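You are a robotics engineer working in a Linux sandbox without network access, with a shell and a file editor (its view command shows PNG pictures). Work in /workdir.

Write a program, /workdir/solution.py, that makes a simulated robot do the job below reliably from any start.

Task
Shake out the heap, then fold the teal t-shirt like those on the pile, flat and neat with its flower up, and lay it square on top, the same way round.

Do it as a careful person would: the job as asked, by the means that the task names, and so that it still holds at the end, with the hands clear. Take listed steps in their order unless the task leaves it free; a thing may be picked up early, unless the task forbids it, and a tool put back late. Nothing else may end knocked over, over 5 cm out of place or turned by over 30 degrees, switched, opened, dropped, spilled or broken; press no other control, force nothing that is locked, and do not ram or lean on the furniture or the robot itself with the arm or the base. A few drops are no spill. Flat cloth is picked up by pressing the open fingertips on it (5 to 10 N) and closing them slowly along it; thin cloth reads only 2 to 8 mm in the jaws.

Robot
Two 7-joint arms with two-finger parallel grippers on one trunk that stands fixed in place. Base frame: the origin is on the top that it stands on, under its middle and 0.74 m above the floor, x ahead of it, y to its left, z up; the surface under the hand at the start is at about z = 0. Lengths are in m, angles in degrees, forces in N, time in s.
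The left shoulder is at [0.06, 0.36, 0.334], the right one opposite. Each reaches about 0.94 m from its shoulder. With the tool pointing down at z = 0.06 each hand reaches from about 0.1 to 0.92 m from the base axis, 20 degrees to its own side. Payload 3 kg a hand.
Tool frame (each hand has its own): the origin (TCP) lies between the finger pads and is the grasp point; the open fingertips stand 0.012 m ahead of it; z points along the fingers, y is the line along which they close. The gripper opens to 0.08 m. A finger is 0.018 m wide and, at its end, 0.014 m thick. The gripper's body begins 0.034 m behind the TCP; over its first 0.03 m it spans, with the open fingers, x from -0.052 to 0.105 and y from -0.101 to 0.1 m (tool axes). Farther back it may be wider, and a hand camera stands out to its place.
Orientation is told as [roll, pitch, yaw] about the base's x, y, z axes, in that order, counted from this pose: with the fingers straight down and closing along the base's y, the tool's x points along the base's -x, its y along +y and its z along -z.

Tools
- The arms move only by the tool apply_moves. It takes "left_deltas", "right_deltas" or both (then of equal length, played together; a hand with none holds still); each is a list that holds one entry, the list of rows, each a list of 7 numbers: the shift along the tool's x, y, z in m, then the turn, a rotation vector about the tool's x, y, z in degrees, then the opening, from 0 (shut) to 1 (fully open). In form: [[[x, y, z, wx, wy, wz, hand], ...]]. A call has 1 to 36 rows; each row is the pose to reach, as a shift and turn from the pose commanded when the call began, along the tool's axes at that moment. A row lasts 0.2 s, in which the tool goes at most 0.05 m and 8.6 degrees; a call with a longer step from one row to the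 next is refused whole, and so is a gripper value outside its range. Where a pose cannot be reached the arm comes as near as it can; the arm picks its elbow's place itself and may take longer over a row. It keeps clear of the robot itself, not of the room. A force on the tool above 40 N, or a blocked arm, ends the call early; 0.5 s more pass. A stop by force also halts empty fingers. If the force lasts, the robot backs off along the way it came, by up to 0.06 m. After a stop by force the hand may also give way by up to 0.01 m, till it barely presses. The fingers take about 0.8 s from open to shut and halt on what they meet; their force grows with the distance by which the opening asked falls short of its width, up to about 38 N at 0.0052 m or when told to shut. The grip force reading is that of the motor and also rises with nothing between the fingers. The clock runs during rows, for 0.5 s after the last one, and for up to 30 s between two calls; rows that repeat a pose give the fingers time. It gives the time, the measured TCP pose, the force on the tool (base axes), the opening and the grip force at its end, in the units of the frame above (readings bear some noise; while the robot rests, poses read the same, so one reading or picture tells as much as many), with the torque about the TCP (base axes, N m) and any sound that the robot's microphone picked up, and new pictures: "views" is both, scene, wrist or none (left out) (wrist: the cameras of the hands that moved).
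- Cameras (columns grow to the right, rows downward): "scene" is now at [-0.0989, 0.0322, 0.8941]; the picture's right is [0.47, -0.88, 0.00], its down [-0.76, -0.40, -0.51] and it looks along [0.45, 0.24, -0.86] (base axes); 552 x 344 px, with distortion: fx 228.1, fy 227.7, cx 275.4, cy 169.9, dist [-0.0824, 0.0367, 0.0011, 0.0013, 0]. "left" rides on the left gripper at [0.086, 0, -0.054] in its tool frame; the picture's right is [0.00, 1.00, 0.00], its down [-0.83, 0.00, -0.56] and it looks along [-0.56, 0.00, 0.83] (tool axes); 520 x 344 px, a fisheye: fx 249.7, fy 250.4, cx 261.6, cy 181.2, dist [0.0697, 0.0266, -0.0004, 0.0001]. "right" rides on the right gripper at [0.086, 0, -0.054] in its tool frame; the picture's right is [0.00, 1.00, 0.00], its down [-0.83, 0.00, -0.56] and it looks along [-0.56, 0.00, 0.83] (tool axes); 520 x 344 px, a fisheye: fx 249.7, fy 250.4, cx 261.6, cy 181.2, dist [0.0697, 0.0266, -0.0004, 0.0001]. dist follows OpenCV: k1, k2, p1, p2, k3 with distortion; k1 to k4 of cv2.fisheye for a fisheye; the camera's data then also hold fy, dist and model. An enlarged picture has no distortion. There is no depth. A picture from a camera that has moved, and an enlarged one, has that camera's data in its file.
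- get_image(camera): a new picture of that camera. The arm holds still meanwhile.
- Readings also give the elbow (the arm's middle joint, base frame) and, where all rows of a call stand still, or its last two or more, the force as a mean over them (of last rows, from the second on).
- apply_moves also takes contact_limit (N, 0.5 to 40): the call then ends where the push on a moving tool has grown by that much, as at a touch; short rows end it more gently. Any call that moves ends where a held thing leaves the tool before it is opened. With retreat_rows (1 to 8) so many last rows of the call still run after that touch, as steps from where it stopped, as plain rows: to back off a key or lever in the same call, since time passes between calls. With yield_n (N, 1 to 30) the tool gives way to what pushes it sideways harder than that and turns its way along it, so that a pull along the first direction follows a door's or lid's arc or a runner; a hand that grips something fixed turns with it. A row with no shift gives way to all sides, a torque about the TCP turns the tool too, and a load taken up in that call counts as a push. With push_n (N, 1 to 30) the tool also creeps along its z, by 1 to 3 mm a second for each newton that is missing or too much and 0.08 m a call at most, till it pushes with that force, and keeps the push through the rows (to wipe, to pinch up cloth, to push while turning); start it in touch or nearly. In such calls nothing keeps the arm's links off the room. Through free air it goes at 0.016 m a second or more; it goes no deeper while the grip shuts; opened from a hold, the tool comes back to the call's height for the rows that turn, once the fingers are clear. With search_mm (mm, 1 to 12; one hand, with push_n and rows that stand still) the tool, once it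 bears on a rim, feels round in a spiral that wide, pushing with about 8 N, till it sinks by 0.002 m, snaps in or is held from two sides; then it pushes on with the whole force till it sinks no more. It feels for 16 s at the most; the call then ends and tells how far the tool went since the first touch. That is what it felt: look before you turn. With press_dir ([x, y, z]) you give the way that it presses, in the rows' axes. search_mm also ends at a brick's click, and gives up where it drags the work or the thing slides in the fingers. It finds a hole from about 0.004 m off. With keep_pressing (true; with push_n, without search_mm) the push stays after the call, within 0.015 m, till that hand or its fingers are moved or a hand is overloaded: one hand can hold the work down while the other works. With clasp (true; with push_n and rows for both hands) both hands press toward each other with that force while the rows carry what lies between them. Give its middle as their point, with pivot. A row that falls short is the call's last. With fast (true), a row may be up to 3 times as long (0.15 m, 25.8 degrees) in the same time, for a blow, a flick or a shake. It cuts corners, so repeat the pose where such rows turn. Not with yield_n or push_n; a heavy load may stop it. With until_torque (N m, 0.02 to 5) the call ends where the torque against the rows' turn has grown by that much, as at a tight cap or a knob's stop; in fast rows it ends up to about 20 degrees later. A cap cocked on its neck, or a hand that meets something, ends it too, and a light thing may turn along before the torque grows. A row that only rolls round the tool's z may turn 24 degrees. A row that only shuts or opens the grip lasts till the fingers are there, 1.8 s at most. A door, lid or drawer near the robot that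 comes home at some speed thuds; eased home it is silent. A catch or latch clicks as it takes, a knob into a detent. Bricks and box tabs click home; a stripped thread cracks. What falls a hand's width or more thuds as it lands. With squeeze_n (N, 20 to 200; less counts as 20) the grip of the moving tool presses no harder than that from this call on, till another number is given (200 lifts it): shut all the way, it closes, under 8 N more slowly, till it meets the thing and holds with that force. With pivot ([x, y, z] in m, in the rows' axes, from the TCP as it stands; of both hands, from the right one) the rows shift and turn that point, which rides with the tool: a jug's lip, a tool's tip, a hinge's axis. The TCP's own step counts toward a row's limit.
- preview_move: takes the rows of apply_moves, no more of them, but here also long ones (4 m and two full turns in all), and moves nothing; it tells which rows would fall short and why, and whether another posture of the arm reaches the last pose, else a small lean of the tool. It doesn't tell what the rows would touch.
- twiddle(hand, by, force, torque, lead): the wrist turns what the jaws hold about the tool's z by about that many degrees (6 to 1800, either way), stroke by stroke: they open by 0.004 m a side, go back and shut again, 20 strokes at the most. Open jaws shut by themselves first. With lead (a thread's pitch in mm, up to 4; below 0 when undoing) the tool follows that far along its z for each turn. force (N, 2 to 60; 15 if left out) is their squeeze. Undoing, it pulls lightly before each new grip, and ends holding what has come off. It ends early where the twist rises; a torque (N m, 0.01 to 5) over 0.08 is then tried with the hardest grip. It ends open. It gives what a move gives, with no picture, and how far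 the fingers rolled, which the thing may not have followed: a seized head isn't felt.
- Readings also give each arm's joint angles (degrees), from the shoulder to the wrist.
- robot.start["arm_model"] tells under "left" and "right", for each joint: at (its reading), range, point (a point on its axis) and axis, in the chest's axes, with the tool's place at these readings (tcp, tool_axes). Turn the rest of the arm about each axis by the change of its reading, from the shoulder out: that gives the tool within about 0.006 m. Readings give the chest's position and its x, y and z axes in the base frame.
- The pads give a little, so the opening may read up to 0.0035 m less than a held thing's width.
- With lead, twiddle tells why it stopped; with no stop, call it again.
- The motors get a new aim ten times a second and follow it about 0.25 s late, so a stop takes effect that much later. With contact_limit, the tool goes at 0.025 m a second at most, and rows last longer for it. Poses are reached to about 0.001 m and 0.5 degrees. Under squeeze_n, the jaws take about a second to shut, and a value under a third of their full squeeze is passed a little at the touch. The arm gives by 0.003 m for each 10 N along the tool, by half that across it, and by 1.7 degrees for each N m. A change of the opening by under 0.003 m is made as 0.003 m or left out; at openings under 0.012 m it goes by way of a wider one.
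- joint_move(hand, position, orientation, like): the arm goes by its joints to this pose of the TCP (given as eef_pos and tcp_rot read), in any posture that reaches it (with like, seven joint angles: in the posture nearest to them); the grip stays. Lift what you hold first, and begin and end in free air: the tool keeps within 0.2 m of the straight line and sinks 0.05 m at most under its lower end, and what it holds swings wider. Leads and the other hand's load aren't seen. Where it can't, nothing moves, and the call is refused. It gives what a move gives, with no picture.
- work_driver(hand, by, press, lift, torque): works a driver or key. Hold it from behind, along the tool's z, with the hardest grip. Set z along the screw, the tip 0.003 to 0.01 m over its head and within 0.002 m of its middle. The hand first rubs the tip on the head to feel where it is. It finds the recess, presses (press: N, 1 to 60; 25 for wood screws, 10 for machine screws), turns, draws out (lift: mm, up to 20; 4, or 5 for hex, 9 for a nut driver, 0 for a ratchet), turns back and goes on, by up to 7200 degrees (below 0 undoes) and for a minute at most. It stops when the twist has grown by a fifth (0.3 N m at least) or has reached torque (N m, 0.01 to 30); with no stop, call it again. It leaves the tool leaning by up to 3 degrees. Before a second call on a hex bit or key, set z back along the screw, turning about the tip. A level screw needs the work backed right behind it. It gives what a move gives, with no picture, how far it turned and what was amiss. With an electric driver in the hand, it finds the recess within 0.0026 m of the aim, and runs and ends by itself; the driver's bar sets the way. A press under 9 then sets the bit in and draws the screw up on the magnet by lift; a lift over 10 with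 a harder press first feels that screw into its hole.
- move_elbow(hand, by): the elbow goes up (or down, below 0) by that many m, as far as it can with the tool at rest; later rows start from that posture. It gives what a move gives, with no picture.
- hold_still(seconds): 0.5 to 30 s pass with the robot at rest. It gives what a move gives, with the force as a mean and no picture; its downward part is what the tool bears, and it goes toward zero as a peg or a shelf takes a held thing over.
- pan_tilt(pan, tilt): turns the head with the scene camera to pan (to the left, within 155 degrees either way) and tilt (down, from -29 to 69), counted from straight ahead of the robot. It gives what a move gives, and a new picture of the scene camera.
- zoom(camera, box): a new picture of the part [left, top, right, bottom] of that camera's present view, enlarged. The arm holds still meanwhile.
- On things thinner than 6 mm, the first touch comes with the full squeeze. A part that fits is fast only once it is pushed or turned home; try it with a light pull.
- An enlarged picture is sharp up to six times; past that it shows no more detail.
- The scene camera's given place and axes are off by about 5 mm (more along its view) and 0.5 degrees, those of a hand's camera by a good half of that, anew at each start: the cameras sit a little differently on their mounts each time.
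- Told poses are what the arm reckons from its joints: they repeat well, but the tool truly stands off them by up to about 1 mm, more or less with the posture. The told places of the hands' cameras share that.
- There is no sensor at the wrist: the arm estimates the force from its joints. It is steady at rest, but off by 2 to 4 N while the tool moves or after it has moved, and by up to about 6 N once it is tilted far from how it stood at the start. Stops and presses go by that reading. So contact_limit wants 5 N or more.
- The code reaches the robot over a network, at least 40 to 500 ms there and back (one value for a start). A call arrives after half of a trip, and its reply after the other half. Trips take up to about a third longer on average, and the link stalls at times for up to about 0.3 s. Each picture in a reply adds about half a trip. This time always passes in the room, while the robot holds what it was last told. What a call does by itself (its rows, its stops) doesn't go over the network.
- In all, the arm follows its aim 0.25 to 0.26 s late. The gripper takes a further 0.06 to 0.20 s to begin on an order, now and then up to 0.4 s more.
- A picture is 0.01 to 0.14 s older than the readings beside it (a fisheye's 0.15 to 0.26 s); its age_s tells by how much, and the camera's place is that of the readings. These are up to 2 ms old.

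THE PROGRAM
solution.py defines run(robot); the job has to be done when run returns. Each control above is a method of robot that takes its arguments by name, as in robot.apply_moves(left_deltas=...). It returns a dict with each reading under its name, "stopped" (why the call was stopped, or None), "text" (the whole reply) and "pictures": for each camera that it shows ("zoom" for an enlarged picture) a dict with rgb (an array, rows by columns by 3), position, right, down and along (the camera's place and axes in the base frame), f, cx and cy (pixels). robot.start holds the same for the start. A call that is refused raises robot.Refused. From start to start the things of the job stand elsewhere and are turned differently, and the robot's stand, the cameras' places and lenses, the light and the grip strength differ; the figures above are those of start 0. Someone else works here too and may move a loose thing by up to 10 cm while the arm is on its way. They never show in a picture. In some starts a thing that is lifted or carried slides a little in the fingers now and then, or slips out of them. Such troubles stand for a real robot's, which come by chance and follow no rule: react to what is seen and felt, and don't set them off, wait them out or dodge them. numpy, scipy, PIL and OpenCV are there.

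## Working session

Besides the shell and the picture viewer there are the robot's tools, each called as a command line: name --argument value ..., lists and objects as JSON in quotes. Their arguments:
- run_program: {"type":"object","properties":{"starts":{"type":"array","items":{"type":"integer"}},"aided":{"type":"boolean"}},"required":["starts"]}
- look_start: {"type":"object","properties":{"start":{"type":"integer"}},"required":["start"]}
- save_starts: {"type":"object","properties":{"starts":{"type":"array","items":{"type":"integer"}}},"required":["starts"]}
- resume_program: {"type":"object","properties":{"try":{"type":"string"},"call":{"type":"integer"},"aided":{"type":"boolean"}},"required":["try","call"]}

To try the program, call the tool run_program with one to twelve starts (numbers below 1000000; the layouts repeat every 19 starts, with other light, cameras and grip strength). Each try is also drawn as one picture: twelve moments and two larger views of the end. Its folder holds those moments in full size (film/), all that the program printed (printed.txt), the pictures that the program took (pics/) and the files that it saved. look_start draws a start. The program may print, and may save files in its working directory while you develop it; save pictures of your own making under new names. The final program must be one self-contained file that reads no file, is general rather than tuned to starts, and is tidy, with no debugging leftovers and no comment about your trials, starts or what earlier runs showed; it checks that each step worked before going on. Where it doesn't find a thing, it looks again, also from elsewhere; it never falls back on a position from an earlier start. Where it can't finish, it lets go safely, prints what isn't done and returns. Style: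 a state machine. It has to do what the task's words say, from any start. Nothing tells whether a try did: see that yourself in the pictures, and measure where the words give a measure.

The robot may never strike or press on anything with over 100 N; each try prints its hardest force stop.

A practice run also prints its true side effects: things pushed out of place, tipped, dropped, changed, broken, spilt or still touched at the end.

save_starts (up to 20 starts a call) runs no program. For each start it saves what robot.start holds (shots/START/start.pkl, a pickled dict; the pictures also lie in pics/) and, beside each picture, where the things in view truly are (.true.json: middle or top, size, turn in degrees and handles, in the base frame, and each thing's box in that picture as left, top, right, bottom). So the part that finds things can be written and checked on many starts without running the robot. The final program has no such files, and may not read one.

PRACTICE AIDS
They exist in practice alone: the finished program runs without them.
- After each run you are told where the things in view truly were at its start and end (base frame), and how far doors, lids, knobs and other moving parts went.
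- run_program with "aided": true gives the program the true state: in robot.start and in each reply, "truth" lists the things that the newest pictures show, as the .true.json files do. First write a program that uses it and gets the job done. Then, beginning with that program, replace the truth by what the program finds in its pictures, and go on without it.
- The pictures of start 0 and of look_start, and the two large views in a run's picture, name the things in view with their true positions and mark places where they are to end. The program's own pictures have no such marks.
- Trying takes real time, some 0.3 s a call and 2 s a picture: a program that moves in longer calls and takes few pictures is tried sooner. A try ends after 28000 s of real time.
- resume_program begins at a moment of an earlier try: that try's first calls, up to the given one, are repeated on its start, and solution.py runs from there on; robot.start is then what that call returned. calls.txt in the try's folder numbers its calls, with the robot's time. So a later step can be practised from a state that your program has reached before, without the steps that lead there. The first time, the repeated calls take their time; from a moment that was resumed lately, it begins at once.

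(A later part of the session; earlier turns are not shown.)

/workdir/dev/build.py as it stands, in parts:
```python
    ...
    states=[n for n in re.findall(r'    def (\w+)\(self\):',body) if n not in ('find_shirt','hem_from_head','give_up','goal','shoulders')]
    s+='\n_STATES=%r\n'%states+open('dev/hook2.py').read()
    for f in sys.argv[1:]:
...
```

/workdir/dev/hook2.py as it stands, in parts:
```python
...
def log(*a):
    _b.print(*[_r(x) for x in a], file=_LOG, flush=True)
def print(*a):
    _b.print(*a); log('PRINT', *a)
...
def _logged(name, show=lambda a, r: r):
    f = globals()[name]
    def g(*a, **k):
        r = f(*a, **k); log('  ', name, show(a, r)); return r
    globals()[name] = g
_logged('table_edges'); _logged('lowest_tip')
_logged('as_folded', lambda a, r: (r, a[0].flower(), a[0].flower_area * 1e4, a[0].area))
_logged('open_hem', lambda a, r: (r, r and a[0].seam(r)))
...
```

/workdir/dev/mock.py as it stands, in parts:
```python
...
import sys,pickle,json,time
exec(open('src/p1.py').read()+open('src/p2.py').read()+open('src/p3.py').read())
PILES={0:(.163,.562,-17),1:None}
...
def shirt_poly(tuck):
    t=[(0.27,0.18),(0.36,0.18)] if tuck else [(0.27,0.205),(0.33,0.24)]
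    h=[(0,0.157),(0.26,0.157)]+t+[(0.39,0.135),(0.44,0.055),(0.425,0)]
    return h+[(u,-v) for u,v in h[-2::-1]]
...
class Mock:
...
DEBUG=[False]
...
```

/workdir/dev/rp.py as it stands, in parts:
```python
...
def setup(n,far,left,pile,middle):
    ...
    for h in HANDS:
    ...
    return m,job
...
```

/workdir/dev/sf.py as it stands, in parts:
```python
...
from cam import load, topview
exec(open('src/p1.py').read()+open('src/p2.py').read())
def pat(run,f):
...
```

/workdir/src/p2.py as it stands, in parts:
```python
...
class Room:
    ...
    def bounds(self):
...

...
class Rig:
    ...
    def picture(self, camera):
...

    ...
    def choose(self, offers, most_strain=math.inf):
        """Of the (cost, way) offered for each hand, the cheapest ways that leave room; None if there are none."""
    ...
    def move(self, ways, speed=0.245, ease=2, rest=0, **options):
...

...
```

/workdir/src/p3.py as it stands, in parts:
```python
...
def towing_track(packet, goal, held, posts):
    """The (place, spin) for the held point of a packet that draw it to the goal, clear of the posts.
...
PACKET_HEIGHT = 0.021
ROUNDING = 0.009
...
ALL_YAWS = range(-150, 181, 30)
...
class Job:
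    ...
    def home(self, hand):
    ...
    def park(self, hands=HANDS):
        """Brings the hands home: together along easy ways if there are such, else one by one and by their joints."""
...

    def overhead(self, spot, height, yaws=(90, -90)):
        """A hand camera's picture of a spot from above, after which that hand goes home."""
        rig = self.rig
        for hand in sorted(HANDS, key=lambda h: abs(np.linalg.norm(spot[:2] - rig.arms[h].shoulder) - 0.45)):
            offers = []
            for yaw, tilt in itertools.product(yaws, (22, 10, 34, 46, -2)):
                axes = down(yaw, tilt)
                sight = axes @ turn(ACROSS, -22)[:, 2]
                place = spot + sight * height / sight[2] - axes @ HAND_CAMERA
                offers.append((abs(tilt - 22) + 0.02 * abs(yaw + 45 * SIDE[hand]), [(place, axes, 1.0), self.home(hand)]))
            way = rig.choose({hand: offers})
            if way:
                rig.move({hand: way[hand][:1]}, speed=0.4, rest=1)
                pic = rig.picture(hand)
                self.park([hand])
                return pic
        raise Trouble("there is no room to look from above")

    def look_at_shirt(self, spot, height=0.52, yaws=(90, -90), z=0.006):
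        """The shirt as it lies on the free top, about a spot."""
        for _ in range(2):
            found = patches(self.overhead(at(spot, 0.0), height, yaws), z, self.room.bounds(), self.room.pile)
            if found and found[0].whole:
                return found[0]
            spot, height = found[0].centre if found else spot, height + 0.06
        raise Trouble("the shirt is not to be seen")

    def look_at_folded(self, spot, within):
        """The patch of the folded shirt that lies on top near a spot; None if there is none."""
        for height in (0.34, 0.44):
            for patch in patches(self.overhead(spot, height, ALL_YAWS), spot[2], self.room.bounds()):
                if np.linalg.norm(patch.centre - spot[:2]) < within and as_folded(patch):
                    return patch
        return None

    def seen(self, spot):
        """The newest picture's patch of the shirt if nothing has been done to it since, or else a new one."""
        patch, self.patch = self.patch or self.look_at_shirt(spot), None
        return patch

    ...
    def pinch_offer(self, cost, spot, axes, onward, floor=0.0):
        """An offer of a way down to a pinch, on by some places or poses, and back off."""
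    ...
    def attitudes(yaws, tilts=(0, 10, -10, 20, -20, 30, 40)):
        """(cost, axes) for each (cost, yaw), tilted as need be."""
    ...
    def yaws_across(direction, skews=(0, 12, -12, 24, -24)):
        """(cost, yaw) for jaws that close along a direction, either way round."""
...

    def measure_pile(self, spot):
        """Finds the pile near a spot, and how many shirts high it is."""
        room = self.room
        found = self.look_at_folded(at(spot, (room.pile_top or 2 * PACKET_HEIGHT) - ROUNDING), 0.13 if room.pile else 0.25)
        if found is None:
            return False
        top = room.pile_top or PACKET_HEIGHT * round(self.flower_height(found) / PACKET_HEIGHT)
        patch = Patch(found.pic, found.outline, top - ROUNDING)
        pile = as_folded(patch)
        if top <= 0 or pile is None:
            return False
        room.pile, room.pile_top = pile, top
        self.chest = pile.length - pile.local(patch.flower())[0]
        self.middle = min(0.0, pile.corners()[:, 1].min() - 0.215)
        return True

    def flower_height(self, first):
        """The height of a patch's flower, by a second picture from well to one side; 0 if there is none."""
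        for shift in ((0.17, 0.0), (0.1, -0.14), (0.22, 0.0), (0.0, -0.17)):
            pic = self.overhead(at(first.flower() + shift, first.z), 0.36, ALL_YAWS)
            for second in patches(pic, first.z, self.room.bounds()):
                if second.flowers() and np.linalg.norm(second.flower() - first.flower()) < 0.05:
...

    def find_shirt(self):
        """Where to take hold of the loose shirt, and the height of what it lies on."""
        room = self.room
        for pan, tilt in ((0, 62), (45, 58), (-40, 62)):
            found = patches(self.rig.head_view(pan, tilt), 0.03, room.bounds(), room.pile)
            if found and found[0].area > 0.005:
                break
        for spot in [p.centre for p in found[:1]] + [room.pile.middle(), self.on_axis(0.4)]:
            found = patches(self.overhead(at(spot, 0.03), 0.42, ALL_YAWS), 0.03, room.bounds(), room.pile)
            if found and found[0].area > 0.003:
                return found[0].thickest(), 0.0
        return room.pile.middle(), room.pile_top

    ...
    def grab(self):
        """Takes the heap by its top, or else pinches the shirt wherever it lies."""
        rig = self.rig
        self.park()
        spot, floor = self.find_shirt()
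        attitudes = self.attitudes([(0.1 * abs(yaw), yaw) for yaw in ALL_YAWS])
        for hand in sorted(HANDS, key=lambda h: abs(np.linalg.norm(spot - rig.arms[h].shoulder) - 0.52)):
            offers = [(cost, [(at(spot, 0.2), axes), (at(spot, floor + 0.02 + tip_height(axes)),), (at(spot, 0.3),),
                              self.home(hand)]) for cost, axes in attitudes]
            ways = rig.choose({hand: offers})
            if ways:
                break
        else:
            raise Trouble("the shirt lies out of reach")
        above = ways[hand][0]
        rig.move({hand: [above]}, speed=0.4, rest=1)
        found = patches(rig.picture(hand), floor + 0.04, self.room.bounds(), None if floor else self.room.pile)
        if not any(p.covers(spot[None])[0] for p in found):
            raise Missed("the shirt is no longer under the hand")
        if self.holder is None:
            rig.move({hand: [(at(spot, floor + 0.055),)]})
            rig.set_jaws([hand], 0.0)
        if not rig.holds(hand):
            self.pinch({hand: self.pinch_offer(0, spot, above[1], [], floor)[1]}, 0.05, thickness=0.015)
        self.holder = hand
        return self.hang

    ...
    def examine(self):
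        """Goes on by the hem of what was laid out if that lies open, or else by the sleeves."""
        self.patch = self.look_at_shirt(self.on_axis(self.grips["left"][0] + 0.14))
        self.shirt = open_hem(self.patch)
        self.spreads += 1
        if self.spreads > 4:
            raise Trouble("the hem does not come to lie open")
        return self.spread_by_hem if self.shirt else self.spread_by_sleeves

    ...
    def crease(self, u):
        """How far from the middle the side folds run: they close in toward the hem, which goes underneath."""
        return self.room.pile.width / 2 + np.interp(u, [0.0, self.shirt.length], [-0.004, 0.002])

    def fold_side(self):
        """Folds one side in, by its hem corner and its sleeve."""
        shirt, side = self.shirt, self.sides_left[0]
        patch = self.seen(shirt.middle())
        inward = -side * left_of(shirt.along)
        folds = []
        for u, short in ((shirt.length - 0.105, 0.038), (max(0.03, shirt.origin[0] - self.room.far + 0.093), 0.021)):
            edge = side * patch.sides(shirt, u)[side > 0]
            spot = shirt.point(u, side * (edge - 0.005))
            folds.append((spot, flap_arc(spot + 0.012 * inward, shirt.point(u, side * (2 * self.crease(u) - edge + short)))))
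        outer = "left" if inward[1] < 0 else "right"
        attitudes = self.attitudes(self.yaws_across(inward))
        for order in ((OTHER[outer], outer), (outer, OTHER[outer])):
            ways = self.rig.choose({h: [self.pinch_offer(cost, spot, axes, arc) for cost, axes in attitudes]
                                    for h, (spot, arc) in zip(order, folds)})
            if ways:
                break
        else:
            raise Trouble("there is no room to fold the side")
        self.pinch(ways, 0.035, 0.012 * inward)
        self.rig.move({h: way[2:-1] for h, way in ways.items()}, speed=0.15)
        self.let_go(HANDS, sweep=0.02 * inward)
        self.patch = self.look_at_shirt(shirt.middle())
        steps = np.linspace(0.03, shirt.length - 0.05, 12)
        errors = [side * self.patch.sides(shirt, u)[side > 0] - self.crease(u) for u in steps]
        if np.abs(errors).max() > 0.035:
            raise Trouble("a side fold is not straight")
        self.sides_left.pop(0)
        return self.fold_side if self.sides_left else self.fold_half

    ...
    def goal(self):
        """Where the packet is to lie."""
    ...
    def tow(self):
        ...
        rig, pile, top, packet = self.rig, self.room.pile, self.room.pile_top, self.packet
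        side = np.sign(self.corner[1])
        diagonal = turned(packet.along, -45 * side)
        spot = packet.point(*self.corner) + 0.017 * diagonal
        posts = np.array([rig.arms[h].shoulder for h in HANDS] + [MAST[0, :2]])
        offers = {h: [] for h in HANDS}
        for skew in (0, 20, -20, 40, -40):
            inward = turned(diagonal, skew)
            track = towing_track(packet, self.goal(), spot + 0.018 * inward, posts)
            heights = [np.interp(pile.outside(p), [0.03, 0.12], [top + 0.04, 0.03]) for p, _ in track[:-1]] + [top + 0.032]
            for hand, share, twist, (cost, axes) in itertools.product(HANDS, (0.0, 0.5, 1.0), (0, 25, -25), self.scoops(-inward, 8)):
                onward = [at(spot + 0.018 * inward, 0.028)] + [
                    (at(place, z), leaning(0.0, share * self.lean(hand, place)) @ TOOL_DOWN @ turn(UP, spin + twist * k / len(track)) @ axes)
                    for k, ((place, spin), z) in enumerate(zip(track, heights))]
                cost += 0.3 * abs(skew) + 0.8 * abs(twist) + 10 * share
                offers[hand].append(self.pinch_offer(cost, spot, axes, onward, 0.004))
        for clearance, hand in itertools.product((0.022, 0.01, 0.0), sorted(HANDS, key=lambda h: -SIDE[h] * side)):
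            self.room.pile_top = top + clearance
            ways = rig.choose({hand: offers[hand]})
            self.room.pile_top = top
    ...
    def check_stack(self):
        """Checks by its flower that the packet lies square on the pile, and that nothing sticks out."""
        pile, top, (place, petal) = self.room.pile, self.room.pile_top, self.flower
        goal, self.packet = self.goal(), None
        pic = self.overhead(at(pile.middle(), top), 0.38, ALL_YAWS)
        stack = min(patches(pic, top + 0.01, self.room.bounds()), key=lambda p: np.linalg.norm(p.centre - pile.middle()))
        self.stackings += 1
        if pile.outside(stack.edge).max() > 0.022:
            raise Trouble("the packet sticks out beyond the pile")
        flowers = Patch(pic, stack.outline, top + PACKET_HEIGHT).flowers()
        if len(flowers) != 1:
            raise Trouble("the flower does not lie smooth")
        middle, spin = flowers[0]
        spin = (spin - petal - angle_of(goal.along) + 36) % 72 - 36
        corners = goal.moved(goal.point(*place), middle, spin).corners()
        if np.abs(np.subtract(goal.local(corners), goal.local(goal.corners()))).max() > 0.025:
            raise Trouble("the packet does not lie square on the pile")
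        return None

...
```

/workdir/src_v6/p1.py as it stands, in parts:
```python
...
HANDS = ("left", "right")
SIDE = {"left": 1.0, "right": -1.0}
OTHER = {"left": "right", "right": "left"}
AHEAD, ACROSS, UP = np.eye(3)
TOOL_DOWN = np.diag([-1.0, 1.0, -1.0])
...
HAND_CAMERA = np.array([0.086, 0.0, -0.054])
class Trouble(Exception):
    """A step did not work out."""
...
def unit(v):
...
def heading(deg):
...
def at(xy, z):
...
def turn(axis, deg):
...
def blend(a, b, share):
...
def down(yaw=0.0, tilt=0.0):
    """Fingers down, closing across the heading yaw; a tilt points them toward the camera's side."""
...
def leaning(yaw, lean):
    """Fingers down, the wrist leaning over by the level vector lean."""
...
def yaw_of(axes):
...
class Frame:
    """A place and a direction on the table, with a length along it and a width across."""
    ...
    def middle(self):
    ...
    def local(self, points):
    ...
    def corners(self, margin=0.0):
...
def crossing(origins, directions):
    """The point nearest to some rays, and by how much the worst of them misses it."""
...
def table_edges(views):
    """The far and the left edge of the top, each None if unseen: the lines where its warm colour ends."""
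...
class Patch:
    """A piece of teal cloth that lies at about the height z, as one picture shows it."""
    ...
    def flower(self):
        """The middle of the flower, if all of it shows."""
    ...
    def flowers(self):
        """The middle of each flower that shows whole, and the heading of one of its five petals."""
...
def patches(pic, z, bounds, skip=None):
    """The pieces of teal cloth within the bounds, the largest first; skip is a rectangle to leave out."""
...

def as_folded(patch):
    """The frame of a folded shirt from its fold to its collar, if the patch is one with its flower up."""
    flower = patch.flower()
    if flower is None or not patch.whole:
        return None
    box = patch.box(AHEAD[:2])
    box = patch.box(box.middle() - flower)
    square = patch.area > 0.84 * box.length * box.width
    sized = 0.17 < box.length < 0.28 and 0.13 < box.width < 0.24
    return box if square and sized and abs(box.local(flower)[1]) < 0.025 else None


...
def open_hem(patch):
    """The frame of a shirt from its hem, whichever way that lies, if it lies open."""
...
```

```bash
cd /workdir; python3 - <<'E'
s=open('src/p3.py').read()
def rep(a,b,n=1):
    global s
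    assert s.count(a)==n,(a,s.count(a))
    s=s.replace(a,b)
def between(a,b,new):
    global s
    i=s.index(a); j=s.index(b,i); s=s[:i]+new+s[j:]
between("    def overhead(self","    def look_at_shirt",'''    def overhead(self, spot, height, yaws=(90, -90), aside=0.0):
        """A hand camera's picture of a spot from above, and one from so far aside; that hand then goes home."""
        rig = self.rig
        for hand in sorted(HANDS, key=lambda h: abs(np.linalg.norm(spot[:2] - rig.arms[h].shoulder) - 0.45)):
            offers = []
            for yaw, tilt, step in itertools.product(yaws, (22, 10, 34, 46, -2), {aside, -aside}):
                axes = down(yaw, tilt)
                sight = axes @ turn(ACROSS, -22)[:, 2]
                place = spot + sight * height / sight[2] - axes @ HAND_CAMERA
                stands = [(place, axes, 1.0), (place + step * axes[:, 1],)][:1 + bool(aside)]
                offers.append((abs(tilt - 22) + 0.02 * abs(yaw + 45 * SIDE[hand]), stands + [self.home(hand)]))
            if way := rig.choose({hand: offers}):
                views = []
                for stand in way[hand][:-1]:
                    rig.move({hand: [stand]}, speed=0.4, rest=1)
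                    views.append(rig.picture(hand))
                self.park([hand])
                return views
        raise Trouble("there is no room to look from above")

''')
rep("found = patches(self.overhead(at(spot, 0.0), height, yaws), z,","found = patches(self.overhead(at(spot, 0.0), height, yaws)[0], z,")
rep("found = patches(self.overhead(at(spot, 0.03), 0.42, ALL_YAWS), 0.03,","found = patches(self.overhead(at(spot, 0.03), 0.42, ALL_YAWS)[0], 0.03,")
rep("pic = self.overhead(at(pile.middle(), top), 0.38, ALL_YAWS)\n","pic = self.overhead(at(pile.middle(), top), 0.38, ALL_YAWS)[0]\n")
between("    def look_at_folded","    def seen(","")
between("    def measure_pile(","    def find_shirt(",'''    def measure_pile(self, spot):
        """Finds the pile near a spot and, at first, how many shirts high it is."""
        room = self.room
        z = (room.pile_top or 2 * PACKET_HEIGHT) - ROUNDING
        for height in (0.34, 0.44):
            views = self.overhead(at(spot, z), height, ALL_YAWS, 0.0 if room.pile else 0.13)
            found = [p for p in patches(views[0], z, room.bounds())
                     if np.linalg.norm(p.centre - spot) < (0.13 if room.pile else 0.25) and as_folded(p)]
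            if not found:
                continue
            spot = found[0].centre
            top = room.pile_top or PACKET_HEIGHT * round(flower_height(found[0], views[1], room.bounds()) / PACKET_HEIGHT)
            patch = Patch(views[0], found[0].outline, top - ROUNDING)
            if top > 0 and (pile := as_folded(patch)):
                room.pile, room.pile_top = pile, top
                self.chest = pile.length - pile.local(patch.flower())[0]
                self.middle = min(0.0, pile.corners()[:, 1].min() - 0.215)
                return True
        return False

''')
rep('''        self.shirt = open_hem(self.patch)
''','''        far = table_edges([self.patch.pic])[0]
        if far and abs(far - self.room.far) < 0.03:
            self.room.far = far
        self.shirt = open_hem(self.patch)
''')
rep("track = towing_track(packet, self.goal(), spot + 0.018 * inward, posts)","track = towing_track(packet, self.goal(), spot - 0.006 * inward, posts)")
rep("onward = [at(spot + 0.018 * inward, 0.028)] + [","onward = [at(spot, 0.028)] + [")
rep("np.interp(u, [0.0, self.shirt.length], [-0.004, 0.002])","np.interp(u, [0.0, self.shirt.length], [-0.004, 0.0])")
rep("((shirt.length - 0.105, 0.038),","((shirt.length - 0.105, 0.03),")
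between("        attitudes = self.attitudes(self.yaws_across(inward))","            if ways:\n                break\n        else:\n            raise Trouble(\"there is no room to fold the side\")",
'''        for leans, order in itertools.product(((0,), (0, 15, 30)), ((OTHER[outer], outer), (outer, OTHER[outer]))):
            offers = {h: [] for h in HANDS}
            for (hand, (spot, arc)), lean, (cost, axes) in itertools.product(zip(order, folds), leans, self.attitudes(self.yaws_across(inward))):
                last = leaning(0.0, lean * unit(self.rig.arms[hand].shoulder - arc[-1][:2])) @ TOOL_DOWN @ axes
                poses = [(p + 0.0003 * lean * k / 5 * UP, blend(axes, last, k / 5)) for k, p in enumerate(arc)]
                offers[hand].append(self.pinch_offer(cost + 0.5 * lean, spot, axes, poses))
            ways = self.rig.choose(offers)
''')
open('src/p3.py','w').write(s)
s=open('src/p1.py').read()
rep('''def as_folded(patch):''','''def flower_height(patch, pic, bounds):
    """How high a patch's flower lies, by a second picture from one side; 0 if that does not show it."""
    for other in patches(pic, patch.z, bounds):
        if other.flowers() and np.linalg.norm(other.flower() - patch.flower()) < 0.05:
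            origins = [p.pic["position"] for p in (patch, other)]
            point, miss = crossing(origins, [unit(at(p.flower(), p.z) - o) for p, o in zip((patch, other), origins)])
            if miss < 0.004:
                return point[2]
    return 0.0


def as_folded(patch):''')
open('src/p1.py','w').write(s)
h=open('dev/hook2.py').read()
h=h.replace("_logged('table_edges');","_logged('table_edges'); _logged('flower_height');").replace("_logged('as_folded', lambda a, r: (r, a[0].flower(), a[0].flower_area * 1e4, a[0].area))","""_af = as_folded
def as_folded(p):
    r = _af(p)
    if p.pic.get('model') == 'fisheye': log('   as_folded', r, p.flower(), p.flower_area * 1e4, p.area)
    return r""")
open('dev/hook2.py','w').write(h)
E
cat > dev/fz.py <<'E'
"""fuzz the side folds and the half fold"""
exec(open('dev/rp.py').read())
class Done(Exception): pass
def trial(seed):
    g=np.random.default_rng(seed); n=int(g.integers(19)); m=Mock(n,'N')
    m,job=setup(n,m.far+g.uniform(-.005,.01),m.left,m.pile,min(0,m.pile.corners()[:,1].min()-.215)); DEBUG[0]=V
    x=np.clip(job.room.far-0.085,.57,.68)+g.uniform(0.0,0.035); f=Frame(np.array([x,job.middle+g.uniform(-.02,.02)]),heading(180+g.uniform(-4,4)),0.428,0.312)
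    P=np.array(shirt_poly(0))*[0.428/0.44,1]
    for sd in (1,-1): k=g.choice([0.18,0.2,0.245]); P[:,1]=np.where(sd*P[:,1]>k,sd*k,P[:,1])
    m.cloth=[f.point(*p) for p in P]; job.shirt=f; job.sides_left=[1.0,-1.0]; job.chest=0.15; orig=job.let_go; out=[]
    def let_go(hands,*a,**k):
        if m.state=='fold_side':
            sd=job.sides_left[0]; P[:,1]=sd*np.minimum(sd*P[:,1],job.crease(P[:,0])); m.cloth=[f.point(*p) for p in P]
        out.append([(round(yaw_of(job.rig.axes(h))),round(math.degrees(math.acos(min(1,-job.rig.axes(h)[2,2]))))) for h in hands])
        orig(hands,*a,**k)
    job.let_go=let_go; state=job.fold_side
    try:
        while state!=job.check_packet: m.state=state.__name__; state=state()
        print(seed,n,'ok',out,{k:round(float(min(w[k] for w in m.worst.values())),3) for k in ('arms','wall','gnd')},getattr(m,'swings',0))
    except Trouble as e: print(seed,n,'TROUBLE',m.state,job.sides_left,e,'x=%.3f far=%.3f'%(x,job.room.far))
V=len(sys.argv)>3
for seed in range(int(sys.argv[1]),int(sys.argv[2])): trial(seed)
E
(OMP_NUM_THREADS=1 python3 dev/fz.py 0 20 > /tmp/a.txt 2>&1 & OMP_NUM_THREADS=1 python3 dev/fz.py 20 40 > /tmp/b.txt 2>&1; wait); cat /tmp/a.txt /tmp/b.txt | cut -c1-200
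```

```text
0 16 ok [[(-21, 20), (3, 10)], [(3, 10), (159, 20)], [(-102, 5), (-56, 40)]] {'arms': 0.04, 'wall': 0.01, 'gnd': 0.005} 2
1 8 ok [[(-2, 0), (-2, 20)], [(10, 20), (22, 10)], [(42, 37), (103, 16)]] {'arms': 0.024, 'wall': -0.004, 'gnd': 0.017} 2
2 15 ok [[(-179, 10), (-11, 20)], [(1, 20), (169, 10)], [(-105, 27), (-38, 33)]] {'arms': 0.019, 'wall': 0.005, 'gnd': 0.017} 2
3 15 ok [[(-3, 0), (-3, 20)], [(9, 20), (177, 10)], [(51, 39), (102, 27)]] {'arms': 0.027, 'wall': 0.007, 'gnd': 0.014} 2
4 13 ok [[(-23, 20), (-11, 20)], [(13, 20), (13, 10)], [(-105, 27), (-54, 40)]] {'arms': 0.019, 'wall': 0.01, 'gnd': 0.012} 3
5 12 ok [[(-16, 20), (-28, 20)], [(-4, 10), (-4, 20)], [(-109, 5), (-47, 25)]] {'arms': 0.028, 'wall': 0.003, 'gnd': 0.006} 1
6 8 ok [[(-176, 10), (-8, 20)], [(4, 20), (4, 0)], [(-102, 26), (-35, 31)]] {'arms': 0.022, 'wall': 0.016, 'gnd': 0.017} 3
7 17 ok [[(-14, 10), (-14, 20)], [(10, 20), (178, 10)], [(53, 40), (103, 16)]] {'arms': 0.033, 'wall': 0.005, 'gnd': 0.013} 2
8 13 ok [[(-177, 40), (-9, 20)], [(3, 10), (3, 10)], [(-102, 16), (-71, 44)]] {'arms': 0.029, 'wall': 0.003, 'gnd': 0.017} 0
9 8 ok [[(-22, 20), (-10, 20)], [(14, 20), (14, 10)], [(-88, 25), (-53, 40)]] {'arms': 0.03, 'wall': 0.011, 'gnd': 0.012} 2
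10 14 ok [[(-12, 20), (-24, 20)], [(0, 20), (168, 20)], [(-106, 20), (-55, 40)]] {'arms': 0.019, 'wall': 0.017, 'gnd': 0.006} 0
11 2 ok [[(-3, 10), (-15, 20)], [(-3, 20), (177, 40)], [(-108, 16), (-77, 45)]] {'arms': 0.02, 'wall': 0.011, 'gnd': 0.017} 1
12 11 ok [[(-1, 10), (-1, 10)], [(-1, 10), (-1, 10)], [(-106, 16), (-60, 41)]] {'arms': 0.033, 'wall': 0.003, 'gnd': 0.021} 1
13 17 ok [[(-171, 10), (-15, 20)], [(9, 20), (21, 20)], [(51, 39), (102, 27)]] {'arms': 0.02, 'wall': 0.007, 'gnd': 0.014} 3
14 2 ok [[(-11, 20), (-11, 20)], [(13, 20), (25, 20)], [(-104, 16), (-53, 40)]] {'arms': 0.032, 'wall': 0.012, 'gnd': 0.012} 3
15 17 ok [[(-23, 10), (-11, 20)], [(1, 10), (169, 10)], [(-105, 27), (-38, 33)]] {'arms': 0.016, 'wall': 0.009, 'gnd': 0.017} 1
16 10 ok [[(-179, 10), (1, 10)], [(1, 10), (157, 10)], [(-104, 5), (-57, 40)]] {'arms': 0.032, 'wall': 0.01, 'gnd': 0.012} 2
17 14 ok [[(-14, 20), (-26, 20)], [(10, 10), (-2, 20)], [(-92, 20), (-45, 25)]] {'arms': 0.029, 'wall': 0.019, 'gnd': 0.005} 2
18 16 TROUBLE fold_side [1.0, -1.0] there is no room to fold the side x=0.676 far=0.751
19 11 ok [[(-2, 10), (-2, 10)], [(-2, 10), (-2, 10)], [(-107, 16), (-60, 41)]] {'arms': 0.033, 'wall': 0.001, 'gnd': 0.021} 1
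20 16 ok [[(-1, 10), (-1, 10)], [(-1, 10), (155, 10)], [(-106, 5), (-59, 41)]] {'arms': 0.025, 'wall': 0.012, 'gnd': 0.008} 2
21 5 ok [[(-179, 40), (-23, 20)], [(13, 20), (169, 40)], [(-104, 16), (-54, 40)]] {'arms': 0.021, 'wall': 0.008, 'gnd': 0.012} 1
22 14 ok [[(0, 10), (0, 10)], [(0, 10), (168, 10)], [(-105, 5), (-59, 41)]] {'arms': 0.032, 'wall': 0.018, 'gnd': 0.005} 0
23 0 ok [[(-179, 30), (1, 10)], [(1, 10), (1, 10)], [(-104, 16), (-57, 40)]] {'arms': 0.03, 'wall': 0.005, 'gnd': 0.021} 1
24 7 ok [[(1, 20), (-23, 20)], [(1, 20), (157, 20)], [(-104, 5), (-54, 40)]] {'arms': 0.025, 'wall': 0.009, 'gnd': 0.012} 2
25 9 ok [[(-4, 10), (-4, 10)], [(-4, 20), (20, 10)], [(-94, 5), (-47, 38)]] {'arms': 0.025, 'wall': 0.012, 'gnd': 0.005} 2
26 16 ok [[(3, 10), (3, 10)], [(3, 10), (159, 10)], [(-102, 5), (-56, 40)]] {'arms': 0.032, 'wall': 0.011, 'gnd': 0.006} 2
27 0 ok [[(-177, 30), (3, 10)], [(3, 10), (3, 10)], [(-102, 16), (-55, 40)]] {'arms': 0.031, 'wall': 0.008, 'gnd': 0.021} 1
28 12 ok [[(-4, 20), (-16, 20)], [(-5, 15), (-4, 20)], [(-94, 20), (-47, 25)]] {'arms': 0.022, 'wall': 0.002, 'gnd': 0.006} 1
29 17 ok [[(-3, 0), (-3, 20)], [(9, 20), (21, 20)], [(51, 39), (102, 16)]] {'arms': 0.034, 'wall': 0.015, 'gnd': 0.014} 2
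30 2 ok [[(-178, 20), (2, 10)], [(2, 10), (2, 10)], [(-103, 16), (-56, 40)]] {'arms': 0.034, 'wall': 0.009, 'gnd': 0.021} 1
31 10 TROUBLE fold_side [1.0, -1.0] there is no room to fold the side x=0.680 far=0.741
32 16 ok [[(1, 20), (-23, 20)], [(1, 10), (157, 10)], [(-104, 5), (-53, 40)]] {'arms': 0.028, 'wall': 0.014, 'gnd': 0.008} 2
33 16 ok [[(-11, 20), (-23, 20)], [(1, 20), (169, 20)], [(-105, 20), (-54, 40)]] {'arms': 0.023, 'wall': 0.01, 'gnd': 0.01} 2
34 1 ok [[(0, 10), (0, 10)], [(0, 10), (0, 10)], [(-105, 16), (-59, 41)]] {'arms': 0.034, 'wall': 0.001, 'gnd': 0.021} 1
35 1 ok [[(-171, 40), (-15, 20)], [(9, 20), (21, 20)], [(51, 39), (102, 27)]] {'arms': 0.024, 'wall': 0.011, 'gnd': 0.014} 0
36 7 ok [[(1, 20), (-23, 20)], [(1, 20), (157, 20)], [(-104, 20), (-53, 40)]] {'arms': 0.021, 'wall': 0.012, 'gnd': 0.012} 2
37 3 ok [[(-1, 10), (-1, 10)], [(-1, 10), (179, 30)], [(-106, 16), (-60, 41)]] {'arms': 0.021, 'wall': 0.014, 'gnd': 0.021} 1
38 4 ok [[(-177, 10), (-9, 20)], [(3, 20), (3, 0)], [(-102, 27), (-51, 39)]] {'arms': 0.018, 'wall': 0.008, 'gnd': 0.014} 3
39 18 ok [[(1, 10), (1, 10)], [(1, 10), (1, 10)], [(-104, 16), (-58, 41)]] {'arms': 0.03, 'wall': 0.008, 'gnd': 0.021} 0
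```

```bash
cd /workdir; ls; ls dev src; wc -l src/*.py
```

```text
dev
log.txt
pics
runs
shots
solution.py
src
src_v1
src_v2
src_v3
src_v4
src_v5
src_v6
start0
tools_summ.py
dev:
all.sh
balls.py
base.py
build.py
cam.py
core.py
e1.py
e2.py
e3.py
e4.py
e5.py
e6.py
e7.py
e8.py
e9.py
fz.py
h1.py
hook.py
hook2.py
hull.py
k1.py
k2.py
k3.py
k4.py
k5.py
k6.py
k7.py
k8.py
k9.py
kb.py
kin.py
last.sh
lg.sh
mock.py
model.py
mont.py
r1.py
r2.py
r3.py
r4.py
r5.py
rb.py
rp.py
s8.py
s8p.py
sf.py
show.sh
stop.py
stop2.py
t_arm.py
t_hem.py
t_mask.py
t_table.py
tc.py
tops.py
trace.py
tv.py
tw.py
tw2.py
w1.py
x.py
x1.py
x2.py

src:
p1.py
p2.py
p3.py
  440 src/p1.py
  329 src/p2.py
  765 src/p3.py
 1534 total
```

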